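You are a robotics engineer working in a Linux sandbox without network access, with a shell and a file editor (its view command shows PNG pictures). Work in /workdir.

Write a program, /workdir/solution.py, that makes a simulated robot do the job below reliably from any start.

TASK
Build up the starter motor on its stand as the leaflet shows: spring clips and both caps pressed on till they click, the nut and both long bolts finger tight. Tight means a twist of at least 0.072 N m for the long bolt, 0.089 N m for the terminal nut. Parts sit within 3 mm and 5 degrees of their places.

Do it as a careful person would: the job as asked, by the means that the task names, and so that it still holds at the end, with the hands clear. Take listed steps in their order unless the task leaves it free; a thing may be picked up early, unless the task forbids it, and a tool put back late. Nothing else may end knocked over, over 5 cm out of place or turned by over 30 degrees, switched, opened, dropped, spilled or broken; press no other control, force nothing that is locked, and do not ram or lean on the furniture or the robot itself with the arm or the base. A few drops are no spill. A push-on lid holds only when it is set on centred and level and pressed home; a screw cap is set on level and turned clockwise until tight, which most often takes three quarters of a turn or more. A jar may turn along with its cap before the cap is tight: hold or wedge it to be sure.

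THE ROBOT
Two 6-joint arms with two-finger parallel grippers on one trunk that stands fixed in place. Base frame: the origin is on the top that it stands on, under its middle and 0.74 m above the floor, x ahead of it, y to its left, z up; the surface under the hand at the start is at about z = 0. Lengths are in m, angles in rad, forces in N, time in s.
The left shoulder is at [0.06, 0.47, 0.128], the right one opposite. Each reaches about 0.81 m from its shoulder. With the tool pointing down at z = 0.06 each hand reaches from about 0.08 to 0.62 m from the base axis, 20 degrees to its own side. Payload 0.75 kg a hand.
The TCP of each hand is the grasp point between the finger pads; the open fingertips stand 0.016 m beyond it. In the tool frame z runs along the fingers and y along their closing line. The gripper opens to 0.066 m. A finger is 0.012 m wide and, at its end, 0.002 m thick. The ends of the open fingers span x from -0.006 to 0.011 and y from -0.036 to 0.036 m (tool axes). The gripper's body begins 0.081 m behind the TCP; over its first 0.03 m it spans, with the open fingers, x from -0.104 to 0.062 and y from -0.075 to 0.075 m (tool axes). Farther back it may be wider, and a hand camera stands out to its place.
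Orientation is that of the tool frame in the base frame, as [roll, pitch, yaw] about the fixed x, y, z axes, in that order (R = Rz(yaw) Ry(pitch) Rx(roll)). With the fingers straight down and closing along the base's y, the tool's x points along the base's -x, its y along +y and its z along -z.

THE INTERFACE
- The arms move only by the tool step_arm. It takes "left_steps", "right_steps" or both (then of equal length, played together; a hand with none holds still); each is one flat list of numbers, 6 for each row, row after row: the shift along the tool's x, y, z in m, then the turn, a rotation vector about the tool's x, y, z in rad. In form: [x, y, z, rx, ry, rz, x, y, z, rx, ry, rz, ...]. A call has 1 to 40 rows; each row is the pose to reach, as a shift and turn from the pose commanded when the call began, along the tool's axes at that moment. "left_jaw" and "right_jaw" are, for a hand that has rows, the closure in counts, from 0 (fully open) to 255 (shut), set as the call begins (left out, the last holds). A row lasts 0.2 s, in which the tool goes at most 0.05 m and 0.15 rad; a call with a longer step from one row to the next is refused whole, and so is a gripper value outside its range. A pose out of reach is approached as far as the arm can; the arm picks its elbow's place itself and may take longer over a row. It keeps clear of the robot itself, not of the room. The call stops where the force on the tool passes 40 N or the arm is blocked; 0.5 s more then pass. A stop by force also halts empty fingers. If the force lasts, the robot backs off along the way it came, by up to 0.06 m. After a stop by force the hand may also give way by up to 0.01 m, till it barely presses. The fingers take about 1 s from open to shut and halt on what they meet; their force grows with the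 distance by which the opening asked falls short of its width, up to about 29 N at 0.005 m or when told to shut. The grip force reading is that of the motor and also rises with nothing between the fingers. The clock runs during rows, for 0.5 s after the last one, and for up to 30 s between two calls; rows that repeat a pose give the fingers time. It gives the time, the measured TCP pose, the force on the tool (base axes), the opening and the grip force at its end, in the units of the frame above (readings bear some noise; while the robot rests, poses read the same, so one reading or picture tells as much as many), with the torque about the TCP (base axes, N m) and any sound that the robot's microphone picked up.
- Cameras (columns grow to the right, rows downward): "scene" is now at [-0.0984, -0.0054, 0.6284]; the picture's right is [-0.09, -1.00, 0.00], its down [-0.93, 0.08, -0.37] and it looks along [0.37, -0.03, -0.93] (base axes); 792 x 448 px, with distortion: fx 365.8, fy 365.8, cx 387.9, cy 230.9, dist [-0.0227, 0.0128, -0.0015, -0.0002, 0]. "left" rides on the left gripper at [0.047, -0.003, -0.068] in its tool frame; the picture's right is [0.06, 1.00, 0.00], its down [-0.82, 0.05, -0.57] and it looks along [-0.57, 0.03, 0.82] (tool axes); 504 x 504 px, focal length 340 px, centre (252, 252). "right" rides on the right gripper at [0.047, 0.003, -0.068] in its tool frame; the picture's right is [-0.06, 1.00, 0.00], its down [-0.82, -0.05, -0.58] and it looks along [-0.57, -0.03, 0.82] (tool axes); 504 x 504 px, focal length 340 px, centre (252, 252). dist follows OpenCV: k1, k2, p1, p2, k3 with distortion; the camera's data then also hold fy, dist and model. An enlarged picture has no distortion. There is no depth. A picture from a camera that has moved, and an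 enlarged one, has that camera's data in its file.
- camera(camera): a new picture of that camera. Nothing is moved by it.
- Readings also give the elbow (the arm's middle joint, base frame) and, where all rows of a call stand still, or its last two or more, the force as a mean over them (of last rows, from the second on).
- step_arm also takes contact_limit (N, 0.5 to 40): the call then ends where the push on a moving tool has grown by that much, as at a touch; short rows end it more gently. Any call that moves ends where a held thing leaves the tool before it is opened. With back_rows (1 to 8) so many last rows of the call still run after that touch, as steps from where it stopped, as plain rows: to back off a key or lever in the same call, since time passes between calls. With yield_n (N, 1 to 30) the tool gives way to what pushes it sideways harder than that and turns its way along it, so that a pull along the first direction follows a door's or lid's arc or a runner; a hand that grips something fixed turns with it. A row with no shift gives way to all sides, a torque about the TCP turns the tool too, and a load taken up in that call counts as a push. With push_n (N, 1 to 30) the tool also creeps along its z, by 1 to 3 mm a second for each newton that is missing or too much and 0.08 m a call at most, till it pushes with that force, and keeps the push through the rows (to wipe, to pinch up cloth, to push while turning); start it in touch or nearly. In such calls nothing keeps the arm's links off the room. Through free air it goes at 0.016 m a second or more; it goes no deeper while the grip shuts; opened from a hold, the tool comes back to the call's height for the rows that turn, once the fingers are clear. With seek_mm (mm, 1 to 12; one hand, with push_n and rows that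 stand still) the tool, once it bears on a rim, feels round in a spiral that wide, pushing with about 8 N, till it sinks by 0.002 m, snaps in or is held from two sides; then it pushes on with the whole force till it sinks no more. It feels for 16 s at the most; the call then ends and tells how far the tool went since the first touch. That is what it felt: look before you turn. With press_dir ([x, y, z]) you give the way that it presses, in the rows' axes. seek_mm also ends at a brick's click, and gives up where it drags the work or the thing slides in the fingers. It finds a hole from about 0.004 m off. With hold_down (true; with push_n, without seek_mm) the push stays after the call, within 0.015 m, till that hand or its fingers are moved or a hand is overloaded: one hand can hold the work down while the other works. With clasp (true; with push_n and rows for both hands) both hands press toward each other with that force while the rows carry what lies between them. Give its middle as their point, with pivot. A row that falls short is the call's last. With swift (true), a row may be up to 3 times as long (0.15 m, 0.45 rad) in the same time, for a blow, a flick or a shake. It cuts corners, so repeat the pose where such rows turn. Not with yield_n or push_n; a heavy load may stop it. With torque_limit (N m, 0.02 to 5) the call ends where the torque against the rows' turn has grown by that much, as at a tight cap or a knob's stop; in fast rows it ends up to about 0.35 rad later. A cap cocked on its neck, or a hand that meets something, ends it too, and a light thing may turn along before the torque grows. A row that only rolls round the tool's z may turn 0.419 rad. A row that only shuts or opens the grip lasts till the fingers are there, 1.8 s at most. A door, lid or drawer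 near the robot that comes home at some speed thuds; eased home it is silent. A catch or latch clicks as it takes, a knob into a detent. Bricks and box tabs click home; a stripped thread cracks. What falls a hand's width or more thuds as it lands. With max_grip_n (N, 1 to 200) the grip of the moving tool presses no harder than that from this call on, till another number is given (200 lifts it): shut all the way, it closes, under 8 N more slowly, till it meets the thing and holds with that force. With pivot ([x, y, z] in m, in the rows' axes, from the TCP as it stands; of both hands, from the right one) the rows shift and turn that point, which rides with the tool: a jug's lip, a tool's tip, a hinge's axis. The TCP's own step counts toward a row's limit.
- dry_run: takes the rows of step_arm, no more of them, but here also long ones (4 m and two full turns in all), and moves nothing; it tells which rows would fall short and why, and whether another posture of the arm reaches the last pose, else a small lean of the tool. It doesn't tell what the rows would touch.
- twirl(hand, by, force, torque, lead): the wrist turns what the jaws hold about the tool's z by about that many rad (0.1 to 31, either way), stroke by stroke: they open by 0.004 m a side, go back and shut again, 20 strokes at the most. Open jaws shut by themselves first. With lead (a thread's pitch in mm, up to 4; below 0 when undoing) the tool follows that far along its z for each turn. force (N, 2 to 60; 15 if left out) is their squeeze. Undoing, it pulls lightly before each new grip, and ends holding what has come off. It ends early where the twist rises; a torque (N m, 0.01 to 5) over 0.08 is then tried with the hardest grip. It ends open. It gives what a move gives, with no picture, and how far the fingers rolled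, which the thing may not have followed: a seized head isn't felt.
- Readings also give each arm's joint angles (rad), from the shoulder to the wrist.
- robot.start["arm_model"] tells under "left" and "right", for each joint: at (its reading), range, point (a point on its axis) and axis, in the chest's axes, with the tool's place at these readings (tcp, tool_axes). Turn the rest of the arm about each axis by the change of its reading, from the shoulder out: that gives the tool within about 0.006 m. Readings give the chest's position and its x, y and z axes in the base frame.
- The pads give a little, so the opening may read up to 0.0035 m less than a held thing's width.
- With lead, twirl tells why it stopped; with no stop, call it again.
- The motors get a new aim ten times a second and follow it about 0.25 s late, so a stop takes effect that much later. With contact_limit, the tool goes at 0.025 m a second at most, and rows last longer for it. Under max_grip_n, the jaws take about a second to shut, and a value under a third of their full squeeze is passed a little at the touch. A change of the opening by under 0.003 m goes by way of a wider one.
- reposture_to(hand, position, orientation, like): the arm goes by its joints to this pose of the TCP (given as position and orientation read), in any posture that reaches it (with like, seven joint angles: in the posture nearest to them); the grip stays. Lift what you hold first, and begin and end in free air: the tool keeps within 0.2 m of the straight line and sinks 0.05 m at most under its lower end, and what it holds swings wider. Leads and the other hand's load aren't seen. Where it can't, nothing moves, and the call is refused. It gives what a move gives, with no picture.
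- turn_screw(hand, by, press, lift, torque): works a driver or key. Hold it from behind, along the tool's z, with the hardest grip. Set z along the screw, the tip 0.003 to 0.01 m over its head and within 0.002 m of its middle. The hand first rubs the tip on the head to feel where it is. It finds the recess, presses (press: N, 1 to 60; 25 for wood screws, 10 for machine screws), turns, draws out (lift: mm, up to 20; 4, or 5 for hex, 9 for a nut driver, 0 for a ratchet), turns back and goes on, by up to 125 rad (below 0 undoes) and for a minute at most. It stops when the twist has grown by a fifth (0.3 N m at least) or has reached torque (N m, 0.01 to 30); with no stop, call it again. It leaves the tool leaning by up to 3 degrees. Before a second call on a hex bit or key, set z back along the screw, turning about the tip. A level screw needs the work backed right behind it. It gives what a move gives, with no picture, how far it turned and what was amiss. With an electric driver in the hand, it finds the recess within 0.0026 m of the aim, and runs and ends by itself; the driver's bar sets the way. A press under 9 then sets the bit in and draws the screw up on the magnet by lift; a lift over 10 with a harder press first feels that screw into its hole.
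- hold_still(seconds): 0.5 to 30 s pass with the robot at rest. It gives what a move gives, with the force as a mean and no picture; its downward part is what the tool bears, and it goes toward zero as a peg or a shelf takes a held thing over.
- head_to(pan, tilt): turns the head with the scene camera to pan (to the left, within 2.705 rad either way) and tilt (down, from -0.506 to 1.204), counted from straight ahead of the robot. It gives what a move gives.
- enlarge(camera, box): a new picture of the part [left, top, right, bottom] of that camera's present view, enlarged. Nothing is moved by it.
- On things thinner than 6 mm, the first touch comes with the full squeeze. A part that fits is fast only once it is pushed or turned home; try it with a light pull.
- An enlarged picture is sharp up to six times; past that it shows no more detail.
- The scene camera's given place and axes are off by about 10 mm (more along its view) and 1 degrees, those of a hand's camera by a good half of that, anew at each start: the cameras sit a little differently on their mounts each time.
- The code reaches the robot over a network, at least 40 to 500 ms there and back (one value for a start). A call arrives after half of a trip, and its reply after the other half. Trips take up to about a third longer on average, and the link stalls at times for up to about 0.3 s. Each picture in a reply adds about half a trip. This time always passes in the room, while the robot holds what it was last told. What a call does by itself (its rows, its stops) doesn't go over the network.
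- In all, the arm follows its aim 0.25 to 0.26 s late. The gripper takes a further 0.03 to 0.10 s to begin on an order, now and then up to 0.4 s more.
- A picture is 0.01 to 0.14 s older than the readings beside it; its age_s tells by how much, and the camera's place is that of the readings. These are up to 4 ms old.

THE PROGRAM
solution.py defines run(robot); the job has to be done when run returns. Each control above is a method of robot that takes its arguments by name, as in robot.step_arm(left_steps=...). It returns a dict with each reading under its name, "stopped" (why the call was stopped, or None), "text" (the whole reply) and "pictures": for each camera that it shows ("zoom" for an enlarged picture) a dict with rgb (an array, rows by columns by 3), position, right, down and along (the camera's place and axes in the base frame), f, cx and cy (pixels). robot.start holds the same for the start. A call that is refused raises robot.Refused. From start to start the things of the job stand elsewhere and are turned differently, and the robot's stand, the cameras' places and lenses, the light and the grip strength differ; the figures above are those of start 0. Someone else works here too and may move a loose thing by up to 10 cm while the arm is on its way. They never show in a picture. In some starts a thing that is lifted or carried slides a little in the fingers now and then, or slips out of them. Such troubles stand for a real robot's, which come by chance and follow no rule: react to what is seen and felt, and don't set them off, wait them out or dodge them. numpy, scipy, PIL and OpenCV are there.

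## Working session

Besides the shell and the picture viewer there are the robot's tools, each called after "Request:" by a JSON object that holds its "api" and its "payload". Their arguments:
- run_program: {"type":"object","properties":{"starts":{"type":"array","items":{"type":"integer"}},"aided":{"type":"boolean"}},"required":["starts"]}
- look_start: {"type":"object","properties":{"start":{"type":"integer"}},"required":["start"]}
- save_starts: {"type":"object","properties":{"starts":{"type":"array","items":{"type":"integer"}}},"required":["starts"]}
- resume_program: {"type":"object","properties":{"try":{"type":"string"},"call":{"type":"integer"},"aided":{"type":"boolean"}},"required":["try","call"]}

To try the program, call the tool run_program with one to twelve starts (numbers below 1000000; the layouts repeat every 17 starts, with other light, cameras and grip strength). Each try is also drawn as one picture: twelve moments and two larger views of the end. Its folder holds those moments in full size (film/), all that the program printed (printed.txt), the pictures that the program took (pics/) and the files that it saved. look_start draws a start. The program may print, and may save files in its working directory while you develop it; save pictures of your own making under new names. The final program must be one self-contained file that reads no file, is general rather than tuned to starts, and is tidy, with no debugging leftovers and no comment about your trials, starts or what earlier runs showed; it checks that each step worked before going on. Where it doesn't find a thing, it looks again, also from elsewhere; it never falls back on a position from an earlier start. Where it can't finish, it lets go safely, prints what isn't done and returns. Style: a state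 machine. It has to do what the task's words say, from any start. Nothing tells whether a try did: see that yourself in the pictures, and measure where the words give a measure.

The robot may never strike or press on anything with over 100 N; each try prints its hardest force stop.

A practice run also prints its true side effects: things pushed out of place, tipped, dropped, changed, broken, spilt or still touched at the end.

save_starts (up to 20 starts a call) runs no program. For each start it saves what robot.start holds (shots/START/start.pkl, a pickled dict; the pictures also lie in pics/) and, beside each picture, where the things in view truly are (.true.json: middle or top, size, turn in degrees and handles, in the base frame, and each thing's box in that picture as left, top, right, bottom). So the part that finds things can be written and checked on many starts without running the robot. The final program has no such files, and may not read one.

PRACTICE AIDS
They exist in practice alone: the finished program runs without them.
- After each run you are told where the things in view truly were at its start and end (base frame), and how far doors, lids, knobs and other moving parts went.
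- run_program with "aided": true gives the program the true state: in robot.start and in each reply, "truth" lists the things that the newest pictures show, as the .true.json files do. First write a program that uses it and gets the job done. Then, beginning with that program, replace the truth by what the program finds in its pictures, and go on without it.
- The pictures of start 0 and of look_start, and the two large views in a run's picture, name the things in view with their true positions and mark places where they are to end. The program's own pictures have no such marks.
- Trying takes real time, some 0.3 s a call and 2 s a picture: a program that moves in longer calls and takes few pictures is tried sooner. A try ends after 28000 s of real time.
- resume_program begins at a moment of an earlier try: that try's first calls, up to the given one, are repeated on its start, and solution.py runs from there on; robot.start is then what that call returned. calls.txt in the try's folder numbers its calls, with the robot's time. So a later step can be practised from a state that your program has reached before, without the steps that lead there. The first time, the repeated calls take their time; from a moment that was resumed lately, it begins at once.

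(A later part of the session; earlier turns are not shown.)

```bash
cd /workdir && cat src/50_arm.py
```

```text
# ---------------------------------------------------------------- one arm

class Trouble(Exception):
    """A step did not go as it should."""


def upright(x, y, z, yaw=0.0, lean=0.0):
    """A tool pose with the fingers down; at yaw 0 its camera looks ahead, and a lean makes it look steeper."""
    return flat(x, y, z, yaw) @ pose(turn=(0, np.pi + lean, 0))


class Arm:
    """Moves one hand to true poses.

    The readings come from the motors, so a Kalman filter learns from pictures how the true hand lies to
    them. The joints are soft and stick, so each is commanded past its aim by what it is known to trail.
    """

    BASE, ZEROS, SAG, MOUNT, PLAY = slice(0, 4), slice(4, 10), slice(10, 13), slice(13, 19), slice(19, 25)
    PLAY_SIZE = 0.0008
    STIFFNESS = np.array([43, 265, 227, 10.4, 37, 10.4])                 # N m for each rad
    TRAIL_DOUBT = np.array([1.2, 3, 2.5, 1.5, 1.5, 1.5]) / 1000
    JITTER = np.array([0.8, 1.5, 3, 1, 2, 1.5]) / 1000
    OPEN = 66.0
    CROSSING = 75.0                                                      # the least height of a way across the table

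    def __init__(self, robot, side, room):
        self.robot, self.side, self.room = robot, side, room
        self.load, self.weight, self.foot = np.zeros((0, 3)), 0.0, np.array([0, 0, FINGERTIPS])
        model, start = robot.start["arm_model"][side], robot.start
        self.joints = [j for j, axis in enumerate(model["axis"]) if np.any(axis)]
        chest = np.eye(4)
        chest[:3, :3], chest[:3, 3] = np.transpose(start["chest axes"]), 1000 * np.array(start["chest position"])
        self.axes = np.array(model["axis"])[self.joints] @ chest[:3, :3].T
        self.axes /= np.linalg.norm(self.axes, axis=1)[:, None]
        self.pivots = apply(chest, 1000 * np.array(model["point"])[self.joints])
        self.rest, self.limits = np.array(model["at"])[self.joints], np.array(model["range"])[self.joints]
        self.q = self.rest.copy()
        self.rest_pose = self.command = self._read_pose(start)
        self.lens = inv(self.rest_pose) @ View(start["pictures"][side]).T
        self.x = np.zeros(25)
        self.P = np.diag(np.r_[15, 15, 1.5, 0.025, [0.02] * 3, [0.04] * 3, [0.004] * 3,
                               [4.0] * 3, [0.01] * 3, [self.PLAY_SIZE] * 6] ** 2)
        self.heading, self.trim = np.zeros(6), np.zeros((6, 2))
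        self.trim_doubt = self.TRAIL_DOUBT[:, None, None] ** 2 * np.eye(2)
        self.reply, self.width, self.heard = start, 1000 * start[side + "_width"], ""

    def _read_pose(self, reply):
        turn = Rotation.from_euler("xyz", reply[self.side + "_orientation"]).as_rotvec()
        return pose(1000 * np.array(reply[self.side + "_position"]), turn)

    def chain(self, q):
        """The tool pose at these joint angles, each joint's pivot, and how each joint moves the tool."""
        T, pivots, axes = np.eye(4), [], []
        for axis, pivot, turn in zip(self.axes, self.pivots, q - self.rest):
            pivots.append(apply(T, pivot))
            axes.append(T[:3, :3] @ axis)
            step = pose(turn=axis * turn)
            step[:3, 3] = pivot - step[:3, :3] @ pivot
            T = T @ step
        T, pivots, axes = T @ self.rest_pose, np.array(pivots), np.array(axes)
        return T, pivots, np.c_[np.cross(axes, T[:3, 3] - pivots), axes].T

    def solve(self, T, q):
        """The joint angles near q that give this pose by the plain chain, or None."""
        for _ in range(25):
            now, _, J = self.chain(q)
            error = np.r_[T[:3, 3] - now[:3, 3], rotvec(T @ inv(now))]
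            if np.abs(error[:3]).max() < 0.005 and np.abs(error[3:]).max() < 2e-5:
                return q
            step = np.linalg.lstsq(J, error, rcond=None)[0]
            q = q + step * min(1.0, 0.4 / np.abs(step).max())
        return None

    def loads(self, q):
        """How hard the arm's weight bears on shoulder, elbow and wrist, each about 1 at full stretch."""
        T, pivots, J = self.chain(q)
        out = np.cross(J[3:, 1], (0, 0, 1))
        upper, fore, hand = np.diff(np.vstack([pivots[[1, 2, 4]], T[:3, 3]]) @ out)
        return np.array([(1.3 * upper + fore + 0.3 * hand) / 500, (fore + 0.3 * hand) / 300, hand / 200])

    def _slack(self, q, x):
        slack = x[self.ZEROS] + x[self.PLAY]
        slack[[1, 2, 4]] += x[self.SAG] * self.loads(q)
        return slack

    def _base(self, x):
        return flat(180, 0) @ flat(*x[self.BASE]) @ flat(-180, 0)

    def tool_at(self, q, x=None):
        x = self.x if x is None else x
        return self._base(x) @ self.chain(q + self._slack(q, x))[0]

    def mount(self, x=None):
        error = (self.x if x is None else x)[self.MOUNT]
        return self.lens @ pose(error[:3], error[3:])

    @property
    def tool(self):
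        return self.tool_at(self.q)

    def joints_for(self, T, q=None):
        """The readings at which the tool truly stands at T, or None where it cannot."""
        q = self.q if q is None else q
        bent = self.solve(inv(self._base(self.x)) @ T, q + self._slack(q, self.x))
        if bent is None:
            return None
        found = bent - self._slack(bent, self.x)
        spare = lambda a: np.minimum(a - self.limits[:, 0], self.limits[:, 1] - a)
        return found if (spare(found) > np.minimum(0.05, spare(q) - 0.01)).all() else None

    def reach(self, T):
        """The readings for a pose anywhere on the table, with the elbow up, or None."""
        q = np.array([0, 0, 1.5, 0, 1.6, 0])
        bearing = lambda U: np.arctan2(*(apply(U, (0, 0, -200)) - self.pivots[0])[1::-1])
        q[0] = wrap(bearing(T) - bearing(self.chain(q)[0])) * np.sign(self.axes[0, 2])
        U, _, J = self.chain(q)
        q[5] = np.clip(wrap(yaw_of(T @ inv(U))) * np.sign(J[5, 5]), -2.9, 2.9)
        return self.joints_for(T, q)

    def _sensitivity(self, predict):
        T = predict(self.x)
        return T, np.array([twist(inv(T) @ predict(self.x + d)) * 1e5 for d in np.eye(25) * 1e-5]).T

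    def _camera_at(self, x):
        return self.tool_at(self.q, x) @ self.mount(x)

    def camera_doubt(self):
        """The camera's pose, and its covariance in the camera's own axes."""
        T, H = self._sensitivity(self._camera_at)
        return T, H @ self.P @ H.T

    def _learn(self, predict, seen, cov):
        before = self.x.copy()
        for _ in range(3):
            T, H = self._sensitivity(predict)
            gain = self.P @ H.T @ np.linalg.inv(H @ self.P @ H.T + cov)
            self.x = before + gain @ (twist(inv(T) @ seen) + H @ (self.x - before))
        self.P = self.P - gain @ H @ self.P
        self.P = (self.P + self.P.T) / 2

    def learn_camera(self, seen, cov):
        self._learn(self._camera_at, seen, cov + spread(0.08, 0.08, 0.08, 0.03, 0.03, 0.03))

    def learn_mount(self, seen, cov):
        self._learn(self.mount, seen, cov + spread(0.1, 0.1, 0.1, 0.05, 0.05, 0.05))

    def _note(self, reading):
        q = self.solve(reading, self.q)
        keep = np.ones(25)
        keep[self.PLAY] = np.exp(-np.abs(q - self.q).max() / 0.3)
        self.x = self.x * keep
        self.P = self.P * np.outer(keep, keep) + np.diag((1 - keep ** 2) * self.PLAY_SIZE ** 2)
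        keep = np.exp(-np.abs(q - self.q)[:5].max() / 1.5)
        self.trim = self.trim * keep
        self.trim_doubt = self.trim_doubt * keep ** 2 + (1 - keep ** 2) * self.TRAIL_DOUBT[:, None, None] ** 2 * np.eye(2)
        self.q = q

    def take(self, reply):
        """Takes in the readings of a reply."""
        self.reply, self.width = reply, 1000 * reply[self.side + "_width"]
        self.heard += "".join(re.findall(r"heard:(.*)", reply["text"]))
        reading = self._read_pose(reply)
        if np.abs(np.array(reply[self.side + "_joint angles"])[self.joints] - self.q).max() > 0.5:
            self.q = np.array(reply[self.side + "_joint angles"])[self.joints]
            self.x[self.PLAY] = 0
        self._note(reading)
        if reply["stopped"]:
            self.command = reading
        return reply

    def picture(self, box=None):
        """A view from the hand's camera, of the whole field or enlarged."""
        if box is None:
            picture = self.robot.camera(camera=self.side)["pictures"][self.side]
        else:
            picture = self.robot.enlarge(camera=self.side, box=box)["pictures"]["zoom"]
        view = View(picture)
        self._note(view.T @ inv(self.lens))
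        view.T = self._camera_at(self.x)
        return view

    def lag(self, q, heading, push=0.0):
        """How far each joint's command has to lead it, moving the given way (0: amid its dead band)
        and pushing down with so many N."""
        load = self.loads(q)[0]
        droop = np.array([0, 6 - 24 * load, -4, 0, 0, 0]) / 1000 + self.trim[:, 0]
        friction = np.array([2.2, 6 + 13.5 * abs(load), 5.5, 1.5, 3.3, 2.5]) / 1000 + self.trim[:, 1]
        T, _, J = self.chain(q + self._slack(q, self.x))
        lever = T[:3, :3] @ self.load.mean(0) if len(self.load) else np.zeros(3)
        rise = J[2] + np.cross(J[3:].T, lever)[:, 2]
        return droop + friction * heading + (self.weight - push) * rise / 1000 / self.STIFFNESS

    def learn_lag(self, aim, moved):
        """Learns from where the joints that were moved through free air have come to rest."""
        for j in np.flatnonzero(moved):
            h, doubt = np.array([1, self.heading[j]]), self.trim_doubt[j]
            gain = doubt @ h / (h @ doubt @ h + self.JITTER[j] ** 2)
            self.trim[j] += gain * np.clip(aim[j] - self.q[j], -4 * self.TRAIL_DOUBT[j], 4 * self.TRAIL_DOUBT[j])
            self.trim_doubt[j] += (0.2 * self.TRAIL_DOUBT[j]) ** 2 * np.eye(2) - np.outer(gain, h @ doubt)

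    def send(self, commands, jaw=None, **options):
        """Plays a list of commanded poses, one a row, with further rows where a step is too long."""
        rows, last = [], self.command
        for T in commands:
            step = twist(inv(last) @ T)
            n = int(max(np.linalg.norm(step[:3]) / 48, np.linalg.norm(step[3:]) / 0.145)) + 1
            rows += [last @ pose(step[:3] * i / n, step[3:] * i / n) for i in range(1, n + 1)]
            last = T
        if jaw is not None:
            options[self.side + "_jaw"] = int(round(np.clip(255 * (1 - jaw / self.OPEN), 0, 255)))
        while rows:
            steps = np.array([twist(inv(self.command) @ T) for T in rows[:40]])
            sudden = np.flatnonzero(np.linalg.norm(np.diff(steps[:, 3:], axis=0), axis=1) > 0.149)
            n = sudden[0] + 1 if len(sudden) else len(steps)
            options[self.side + "_steps"] = (steps[:n] * (0.001, 0.001, 0.001, 1, 1, 1)).ravel().tolist()
            reply = self.robot.step_arm(**options)
            self.command, rows = rows[n - 1], rows[n:]
            self.take(reply)
            if reply["stopped"] or "out of reach" in reply["text"]:
                self.regain_command()
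                raise Trouble(f"the {self.side} arm stopped short: {reply['stopped'] or 'out of reach'}")

    def regain_command(self):
        """Gives the arm a known commanded pose again, where it stands."""
        T = self.chain(self.q + self.lag(self.q, np.zeros(6)))[0]
        turn = Rotation.from_matrix(T[:3, :3]).as_euler("xyz")
        self.heading = np.zeros(6)
        with suppress(self.robot.Refused):
            reply = self.robot.reposture_to(hand=self.side, position=(T[:3, 3] / 1000).tolist(), orientation=turn.tolist(),
                                            like=list(self.reply[self.side + "_joint angles"]))
            self.command = T
            self.take(reply)

    def line(self, goals, pace=40.0, q=None):
        """Joint angles along straight lines through the goals, pace mm apart."""
        q = self.q if q is None else q
        last, path = self.tool_at(q), []
        for goal in goals:
            shift, turn = goal[:3, 3] - last[:3, 3], rotvec(goal @ inv(last))
            n = int(max(np.linalg.norm(shift) / pace, np.linalg.norm(turn) / min(0.12, pace / 150))) + 1
            for i in range(1, n + 1):
                T = pose(last[:3, 3] + shift * i / n, turn * i / n)
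                T[:3, :3] = T[:3, :3] @ last[:3, :3]
                q = self.joints_for(T, q)
                if q is None:
                    raise Trouble(f"the {self.side} hand cannot reach a pose")
                path.append(q)
            last = goal
        return path

    def swing(self, start, end):
        """Joint angles that go evenly from start to end, a row apart."""
        poses = [self.chain(start + (end - start) * t)[0] for t in np.linspace(0, 1, 7)]
        steps = np.array([twist(inv(a) @ b) for a, b in zip(poses, poses[1:])])
        n = int(6 * max(np.linalg.norm(steps[:, :3], axis=1).max() / 44, np.linalg.norm(steps[:, 3:], axis=1).max() / 0.135)) + 1
        return [start + (end - start) * i / n for i in range(1, n + 1)]

    def gap(self, q, hand, without=()):
        """How near the arm, the given points of its hand and its load come to anything."""
        T, pivots, _ = self.chain(q + self._slack(q, self.x))
        base = self._base(self.x)
        joints = np.vstack([pivots[2:5], apply(T, (0, 0, -130))])
        links = np.vstack([np.linspace(a, b, 6) for a, b in zip(joints, joints[1:])])
        points = apply(base @ T, np.vstack([hand, self.load]))
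        return min(self.room.gap(points, without), self.room.gap(apply(base, links), (self.side, *without)) - 25)

    def raised(self, q, height, pace=42):
        """The way straight up from q to this height, or as far as the arm gets."""
        T, path = self.tool_at(q), []
        for z in np.linspace(T[2, 3], height, int(max(height - T[2, 3], 0) / pace + 1.99))[1:]:
            q = self.joints_for(flat(0, 0, z - T[2, 3]) @ T, q)
            if q is None or q[2] < 0.3:
                break
            path.append(q)
        return path

    def route(self, end, width):
        """The lowest clear way to the joint angles end: up, across and down."""
        hand = hand_points(max(width, self.width))
        gap = lambda q: self.gap(q, hand, (self.side,))
        levels = np.maximum([self.tool[2, 3], self.tool_at(end)[2, 3]], self.CROSSING + self.foot[2])
        if np.abs(end - self.q).max() < 0.1:
            levels = [self.tool[2, 3], self.tool_at(end)[2, 3]]
        tightest = min(gap(self.q), gap(end), 0) - 5
        for margin, detour in ((12, False), (12, True), (5, False), (5, True), (0, False), (tightest, False)):
            for height in [min(levels)] + list(np.arange(max(levels), 400, 20)):
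                up, down = self.raised(self.q, height), self.raised(end, height)
                stops = [(up or [self.q])[-1], (down or [end])[-1]]
                if detour:
                    middle = self.reach(upright(200, np.sign(self.pivots[0, 1]) * 230, np.clip(height, 150, 300)))
                    stops[1:1] = [np.r_[middle[:5], stop[5]] for stop in stops]
                across = [q for a, b in zip(stops, stops[1:]) for q in self.swing(a, b)]
                finer = [(a + b) / 2 for a, b in zip(stops[:1] + across, across)]
                if all(gap(q) > margin for q in stops[:1] + across + finer):
                    return up + across + (down[-2::-1] + [end] if down else [])
        raise Trouble(f"the {self.side} hand finds no clear way")

    def follow(self, path, rest=1, jaw=None, push=None, **options):
        """Leads each joint along the path by what it trails. With a push (N) it is to touch something."""
        start = last = self.q
        commands = []
        for q in path:
            moving = np.abs(q - last) > 0.0007
            self.heading = np.where(moving, np.sign(q - last), self.heading)
            last = np.where(moving, q, last)
            commands.append(self.chain(q + self.lag(q, self.heading))[0])
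        if push:
            commands += [self.chain(q + self.lag(q, self.heading, force))[0] for force in np.linspace(0, push, int(push / 3) + 2)[1:]]
        self.send(commands + commands[-1:] * rest, jaw, **options)
        log("follow", self, start, path, push, rest, last != start)
        if push is None and rest:
            self.learn_lag(path[-1], last != start)

    def move(self, *goals, pace=40.0, **options):
        """Goes through the true poses in straight lines."""
        path = self.line(goals, pace)
        if max(abs(q[1] - self.q[1]) for q in path) < 0.01:
            self.heading[1], path = 0, [self.without_shoulder(q) for q in path]
        self.follow(path, **options)

    def without_shoulder(self, q):
        """The shoulder sticks most, so the other joints stand in for a small turn of it, at the cost of a slight lean."""
        T, _, J = self.chain(q + self._slack(q, self.x))
        J = np.vstack([J[:3] + np.cross(J[3:].T, T[:3, :3] @ self.foot).T, 20 * J[3:]])
        turn = self.q[1] - q[1]
        return q + np.insert(np.linalg.lstsq(np.delete(J, 1, 1), -J[:, 1] * turn, rcond=None)[0], 1, turn)

    def travel(self, goal, jaw=None, rest=2):
        """Goes to a pose by a clear way."""
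        end = self.reach(goal)
        if end is None:
            raise Trouble(f"the {self.side} hand cannot reach a pose")
        self.follow(self.route(end, jaw or 0), rest, jaw)

    def rise(self, height):
        """Goes straight up by so much, or as far as the arm gets."""
        top = self.tool[2, 3] + height
        self.follow(self.raised(self.q, top, 12) or [self.q], rest=2)

    def settle(self, goal, within=0.6):
        """Corrects the foot's place sideways, at about the height that it has."""
        for _ in range(2):
            miss = self.miss(goal)
            if np.hypot(*miss[:2]) < within:
                break
            self.move(flat(0, 0, -np.clip(miss[2], -1.5, 1.5)) @ goal, pace=10)

    def relax(self, jaw=None, rows=1):
        """Stops pushing, without moving."""
        self.heading = np.zeros(6)
        self.send([self.chain(self.q + self.lag(self.q, self.heading))[0]] * rows, jaw)

    def roll(self, angle, pace, **options):
        """Turns the wrist alone, so many rad a row; tells whether it went all the way."""
        turns = np.linspace(0, angle, int(abs(angle) / pace) + 2)[1:]
        rows = np.c_[np.zeros((len(turns), 5)), turns].ravel().tolist()
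        reply = self.robot.step_arm(**{self.side + "_steps": rows}, **options)
        self.command = self.command @ flat(0, 0, 0, angle)
        self.take(reply)
        if reply["stopped"] or "out of reach" in reply["text"]:
            self.regain_command()
            return False
        return True

    def objections(self, path):
        """Which of these joint angles the robot's own guard would not let the arm reach."""
        lead_in = [self.q + (path[0] - self.q) * t for t in (0.25, 0.5, 0.75)]
        steps = np.array([twist(inv(self.command) @ self.chain(q)[0]) for q in lead_in + list(path)])
        rows = (steps * (0.001, 0.001, 0.001, 1, 1, 1)).ravel().tolist()
        answer = self.robot.dry_run(**{self.side + "_steps": rows})["text"]
        short = re.search(r"fall short: row ([\d, ]+)", answer)
        log("guard", self, answer)
        return [int(row) - 4 for row in re.findall(r"\d+", short[1]) if int(row) >= 4] if short else []

    def miss(self, goal):
        """How far the foot of the hand or its load is from where it would be with the tool at goal."""
        return apply(goal, self.foot) - apply(self.tool, self.foot)
```

```bash
cd /workdir && cat src/55_table.py src/58_hand.py
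```

```text
# ---------------------------------------------------------------- what lies where

ROBOT = ("pole", "left", "right")


@dataclass(eq=False)
class Part:
    kind: Kind
    T: np.ndarray


class Table:
    """Keeps track of the stand, of the parts on it and of the loose ones."""

    def __init__(self, robot):
        self.robot, self.room = robot, Room()
        self.stand, self.rack, self.fitted, self.loose = None, None, {}, []
        self.correction = np.eye(4)
        self.room.put("table", np.eye(4), [(0, 0, 900, 900, 0, 0)])
        self.put_robot(np.eye(4))

    def put_robot(self, T):
        self.room.put("pole", T, [(0, 0, 0, 0, 50, 22), (0, 0, 0, 0, 35, 60), (0, 0, 0, 0, 27, 700)])
        for side, y in (("left", 470), ("right", -470)):
            self.room.put(side, T, [(60, y, 0, 0, 110, 22), (60, y, 0, 0, 68, 430), (-60, y, 40, 40, 15, 80)])

    def put(self, part, T):
        part.T = T
        self.room.put(part, flat(*T[:3, 3], yaw_of(T)), part.kind.blocks)

    def forget(self, part):
        self.room.things.pop(part, None)
        self.loose = [other for other in self.loose if other is not part]

    def base_of(self, step):
        """The fitted part that gives this step's part its place."""
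        return next((part for part in self.fitted.values() if part.kind is step.on), None)

    def seat(self, step):
        base = self.base_of(step).T if step.on else self.stand
        return flat(*base[:3, 3], yaw_of(base)) @ flat(*step.seat)

    def screens(self, part, but=None):
        """The things near a part that may hide some of it."""
        things = [(other.kind.shape, other.T) for other in [*self.loose, *self.fitted.values()] if other not in (part, but)]
        things += [(STAND, self.stand), (RACK, self.rack)]
        return [(shape, T, -0.2) for shape, T in things if np.linalg.norm((T - part.T)[:2, 3]) < 130]

    def motor(self):
        """The stand with all that is fitted to it, as one shape in the stand's frame."""
        shape = Shape()
        shape.add(STAND, np.eye(4))
        for part in self.fitted.values():
            shape.add(part.kind.shape, inv(self.stand) @ part.T)
        return shape

    def overview(self):
        """The whole picture of the head's camera, and enlarged ones of the table's left and right half."""
        views = [View(self.robot.camera(camera="scene")["pictures"]["scene"])]
        for xs, ys in (((-70, 470), (-100, 430)), ((-70, 430), (100, -440))):
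            corners = views[0].project([(x, y, 0) for x in xs for y in ys])
            box = np.clip([corners.min(0), corners.max(0)], 0, views[0].size).astype(int)
            views.append(View(self.robot.enlarge(camera="scene", box=box.ravel().tolist())["pictures"]["zoom"]))
        for view in views:
            view.T = self.correction @ view.T
        return views

    def find_stand(self, views):
        """Finds the stand, and by it how the head's camera truly sits."""
        fits = []
        for at in patches(views[0], (0.61, 0.1, -0.43), 70, 4)[:2]:
            for guess in (flat(at[0] + 10, at[1] + 20, z) for z in (-15, 15)):
                cov = carried(spread(10, 10, 18, 1, 1, 1), inv(guess) @ views[0].T) + spread(18, 18, 0.1, 0.01, 0.01, 4)
                fit = locate(views[1:], STAND, guess, cov, turns=np.radians(range(-21, 22, 3)))
                fits.append(refine(views[1:], STAND, fit.T, fit.T, cov, reaches=(3, 2, 1.5)))
        fit = max(fits, key=lambda fit: fit.score, default=None)
        if fit is None or fit.score < 0.45:
            raise Trouble("the stand is not to be seen")
        self.stand = flat(*fit.T[:2, 3], 0, yaw_of(fit.T))
        self.correction = self.stand @ inv(fit.T)
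        for view in views:
            view.T = self.correction @ view.T
        self.room.put("stand", self.stand, [(0, -20, 70, 95, 0, 10), (-4, 0, 41, 37, 9, 58), (0, 0, 0, 0, 37, 81.5),
                                            (0, 0, 43, 0, 7.5, 81.5), (0, -71.2, 0, 0, 22, 141), (0, -45, 0, 10, 20, 81),
                                            (*BIG_STUD, 0, 0, 4, 162), (*SMALL_STUD, 0, 0, 4, 151)])

    def find_leaflet(self, view):
        """The leaflet is white and leans back from its lower edge."""
        red, blue, light = view.tint.transpose(2, 0, 1)
        white = ((light > -0.05) & (red > 0.1) & (red < 0.3) & (blue > -0.05)).astype(np.uint8)
        _, labels, stats, middles = cv2.connectedComponentsWithStats(white)
        for n in np.argsort(-stats[1:, cv2.CC_STAT_AREA])[:4] + 1:
            x, y, _ = view.on_level(middles[n], 100)
            if x > 300 and abs(y) < 350:
                columns = np.flatnonzero((labels == n).any(0))
                lowest = len(labels) - 1 - (labels == n)[::-1].argmax(0)[columns]
                slope, row = siegelslopes(lowest, columns)
                along = columns[np.abs(row + slope * columns - lowest) < 2.5]
                a, b = (view.on_level((column, row + slope * column), 0) for column in along[[0, -1]])
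                T = flat(*(a + b)[:2] / 2, 0, np.arctan2(b[0] - a[0], a[1] - b[1]))
                half = np.linalg.norm(b - a) / 2 + 5
                self.room.put("leaflet", T, [(0.58 * z + 60, 0, 65, half, 0, z + 10) for z in range(0, 300, 20)])
                return

    def find_rack(self, view):
        """Finds the wooden rack that holds the armature and the bolts."""
        self.room.things.pop("rack", None)
        fits = [locate([view], RACK, flat(*at[:2]), spread(15, 15, 1, 0.3, 0.3, 8), turns=np.radians(range(-90, 90, 6)))
                for at in patches(view, (0.4, -0.12, -0.5), 45, 40)[:3]]
        fit = max(fits, key=lambda fit: fit.score, default=None)
        if fit is None or fit.score < 0.25:
            raise Trouble("the rack is not to be seen")
        self.rack = flat(*fit.T[:2, 3], 0, wrap(yaw_of(fit.T), np.pi))
        self.room.put("rack", self.rack, [(0, 0, 32, 75, 0, 54)])

    def find_in_rack(self, view, wanted):
        self.find_rack(view)
        for kind, y in RACK_HOLES:
            if kind in wanted:
                hole = self.rack @ flat(0, y, 4)
                fit = locate([view], kind.shape, hole, spread(2, 2, 1.5, 0.7, 0.7, 10), [(RACK, self.rack, 0)], kind.turns(15))
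                if fit.score > 0.3:
                    self.add(kind, fit.T, wanted)

    def add(self, kind, T, wanted):
        self.loose.append(Part(kind, T))
        self.put(self.loose[-1], T)
        wanted.remove(kind)

    def sightings(self, view, kind, count):
        """Where parts of this kind seem to stand in one view, each with how well it fits."""
        found = []
        places = [at for at in patches(view, kind.tint, kind.radius, 0.6 * kind.height)[:80]
                  if not self.room.screens(at, view.T[:3, 3], ROBOT)]
        for at in places[:count + 4]:
            off = 2 + kind.radius / 4
            fit = locate([view], kind.shape, flat(*at[:2]), spread(off, off, 1, 0.4, 0.4, 10), turns=kind.turns(10), tries=4)
            share, tint = silhouette(view, kind.shape, fit.T)
            merit = fit.score + share - 0.4 * np.linalg.norm((tint - kind.tint) / (0.3, 0.2, 1.5))
            if fit.score > 0.35 and share > 0.5 and merit > 0.9:
                found.append((merit, kind, fit.T))
        return found

    def find_loose(self, views, wanted):
        """Finds the wanted parts, the large ones first, and strikes them from that list."""
        for large in (True, False):
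            kinds = {kind for kind in wanted if (kind.radius >= 20) == large and not kind.lean}
            found = [one for view in views for kind in kinds for one in self.sightings(view, kind, wanted.count(kind))]
            for merit, kind, T in sorted(found, key=lambda one: -one[0]):
                if kind in wanted and self.room.gap(T[None, :3, 3] + (0, 0, 3), ROBOT + ("table",)) > 0.3 * kind.radius:
                    self.add(kind, flat(*T[:2, 3], 0, yaw_of(T)), wanted)

    def survey(self, wanted):
        """Looks over the table anew; gives the kinds that are wanted and were not found."""
        views, wanted = self.overview(), list(wanted)
        if self.stand is None:
            self.find_stand(views)
        for part in self.loose:
            self.forget(part)
        self.find_leaflet(views[0])
        self.find_in_rack(views[2], wanted)
        self.find_loose(views[1:], wanted)
        return wanted


# ---------------------------------------------------------------- one hand, its camera and what it holds

class Hand(Arm):
    """An arm that looks at things and holds a part; hold is that part's pose in the tool frame."""

    def __init__(self, robot, side, table):
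        super().__init__(robot, side, table.room)
        self.table, self.sign = table, 1 if side == "left" else -1
        self.part = self.hold = self.gripped = None
        self.calibrated = False
        self.parking = upright(210, 330 * self.sign, 290, -0.6 * self.sign)

    def park(self):
        if np.linalg.norm(self.miss(self.parking)) > 40:
            self.travel(self.parking, rest=0)

    def facing(self, point, distance, yaw, lean):
        """The tool pose from which the camera sees a point a little above its picture's middle."""
        T = upright(0, 0, 0, yaw, lean)
        T[:3, 3] = point - apply(T @ self.lens, (0, -0.15 * distance, distance))
        return T

    def screens(self):
        """What the hand itself hides from its camera."""
        held = [(self.part.kind.shape, self.tool @ self.hold, 0.8)] if self.part else []
        return [(fingers(self.width), self.tool, 1.2 if self.calibrated else 6)] + held

    def sight(self, view, shape, T, cov, others=(), turns=(0,), least=0.3):
        """Finds a thing that is expected at T and learns from it where the camera is. Gives its pose or None."""
        view.T, doubt = self.camera_doubt()
        doubt = carried(doubt + spread(0.4, 0.4, 0.4, 0.15, 0.15, 0.15), inv(T) @ view.T)
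        fit = locate([view], shape, T, cov + doubt, self.screens() + list(others), turns)
        log("sight", self, view, shape, fit, self.screens() + list(others))
        if fit.score < least:
            return None
        expected, before = fit.prior if cov[5, 5] > 0.01 else T, inv(view.T) @ fit.seen
        self.learn_camera(expected @ inv(before), carried(fit.doubt + cov, before))
        view.T = self.camera_doubt()[0]
        return blend(expected, cov, view.T @ before, fit.doubt)

    def sight_motor(self, view, others=()):
        turns = (0,) if self.calibrated else (-0.04, 0, 0.04)
        return self.sight(view, self.table.motor(), self.table.stand, spread(*[0.03] * 6), others, turns) is not None

    def sight_fingers(self, view):
        """Learns from the fingers how the camera sits on the hand."""
        view.T = self.mount()
        fit = locate([view], fingers(self.width), np.eye(4), carried(self.P[self.MOUNT, self.MOUNT], view.T))
        log("fingers", self, view, fingers(self.width), fit, ())
        if fit.score > 0.4:
            self.learn_mount(inv(fit.seen) @ view.T, carried(fit.doubt, inv(view.T)))

    def sight_held(self, view):
        """Finds the held part between the fingers, where it was gripped or has slid to."""
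        view.T, shape = self.mount(), self.part.kind.shape
        pinch = inv(self.gripped) @ pose((self.part.kind.across, 0, FINGERTIPS - 2))
        firm, slid = carried(spread(1, 0.7, 1, 0.7, 1, 0.8), pinch), carried(spread(2.5, 0.8, 2.5, 2.5, 6, 2), pinch)
        others = [(fingers(self.width), np.eye(4), 0.6), (self.table.motor(), inv(self.tool) @ self.table.stand, 0)]
        fits = [locate([view], shape, self.hold, cov, others) for cov in (firm, slid)]
        fit = fits[fits[1].score > fits[0].score + 0.04]
        log("held", self, view, shape, fit, others[:1])
        if fit.score < 0.3:
            return False
        shift = twist(inv(self.gripped) @ fit.seen)
        odd = shift @ np.linalg.solve(firm + fit.doubt, shift)
        self.carry(self.part, blend(self.gripped, firm if odd < 25 else slid, fit.seen, fit.doubt))
        log("hold", self, odd, inv(self.gripped) @ self.hold)
        return True

    def calibrate(self):
        """Looks at the motor from several sides."""
        top = max([81] + [part.T[2, 3] + part.kind.height for part in self.table.fitted.values()])
        middle, seen = apply(self.table.stand, (0, -15, top - 10)), 0
        for yaw, lean, distance in ((0, 0.1, 300), (1.5, 0.1, 260), (1.3, -0.35, 260), (-1.0, 0.3, 250), (2.4, 0.1, 240),
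                                    (0.6, -0.3, 200), (0.2, -0.1, 170), (1.6, -0.1, 170)):
            goal = self.facing(middle, distance, -self.sign * yaw, lean)
            q = self.reach(goal)
            if seen < 5 and q is not None and self.gap(q, hand_points(self.OPEN)) > 12:
                self.travel(goal, self.OPEN)
                view = self.picture()
                if seen in (0, 3):
                    self.sight_fingers(view)
                seen += self.sight_motor(view)
        if seen < 3:
            raise Trouble(f"the {self.side} hand does not see the stand")
        self.calibrated = True

    def carry(self, part, hold=None):
        """Notes what the hand holds, and how."""
        self.part, self.hold = part, hold
        self.load = apply(hold, part.kind.shape.outside()) if part else np.zeros((0, 3))
        self.weight, self.foot = (part.kind.weight, hold[:3, 3]) if part else (0.0, np.array([0, 0, FINGERTIPS]))

    def spans(self, kind):
        """Whether the fingers are as far apart as such a part is wide."""
        return -4.5 < self.width - kind.width < 3 and self.width > 0.4

    def check_held(self, view):
        if not self.spans(self.part.kind) or not self.sight_held(view):
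            raise Trouble(f"the {self.part.kind.name} is no longer in the hand")

    @property
    def clicked(self):
        return "snap" in self.heard or "click" in self.heard

    def clearance(self, goal, opening, without=()):
        """The room that the hand has at a pose and on its way down to it; None if it cannot get there."""
        ways = [self.reach(flat(0, 0, rise) @ goal) for rise in (0, 15, 35)]
        if any(q is None for q in ways):
            return None
        return min(self.gap(q, hand_points(opening), ("table", *without)) for q in ways) - 0.3 * abs(ways[0][5])

    def lower(self, goal):
        """Goes down to a pose in free air, the last of it slowly and without turning back."""
        for rise, pace in ((12, 12), (4, 4)):
            if self.tool[2, 3] > goal[2, 3] + rise + 3:
                self.move(flat(0, 0, rise) @ goal, pace=pace)
        self.move(goal, pace=3)
        log("lowered", self, self.miss(goal))

    def let_go(self, spare):
        """Stops pushing and opens the fingers by so much."""
        if self.part:
            self.relax()
            self.table.put(self.part, self.tool @ self.hold)
            self.carry(None)
        self.relax(jaw=self.width + spare)

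    @property
    def twist_felt(self):
        """The torque against a clockwise turn, less the wrist's own friction."""
        return self.reply[self.side + "_wrist_torque"][2] - 0.04

    def roll_range(self, q):
        """The widest range of the wrist's angle in which the hand keeps clear of the robot."""
        angles = np.linspace(-2.7, 2.7, 28)
        barred = angles[self.objections([np.r_[q[:5], angle] for angle in angles])]
        bounds = np.r_[-3.3, barred, 3.3]
        widest = np.diff(bounds).argmax()
        return bounds[widest] + 0.35, bounds[widest + 1] - 0.35
```

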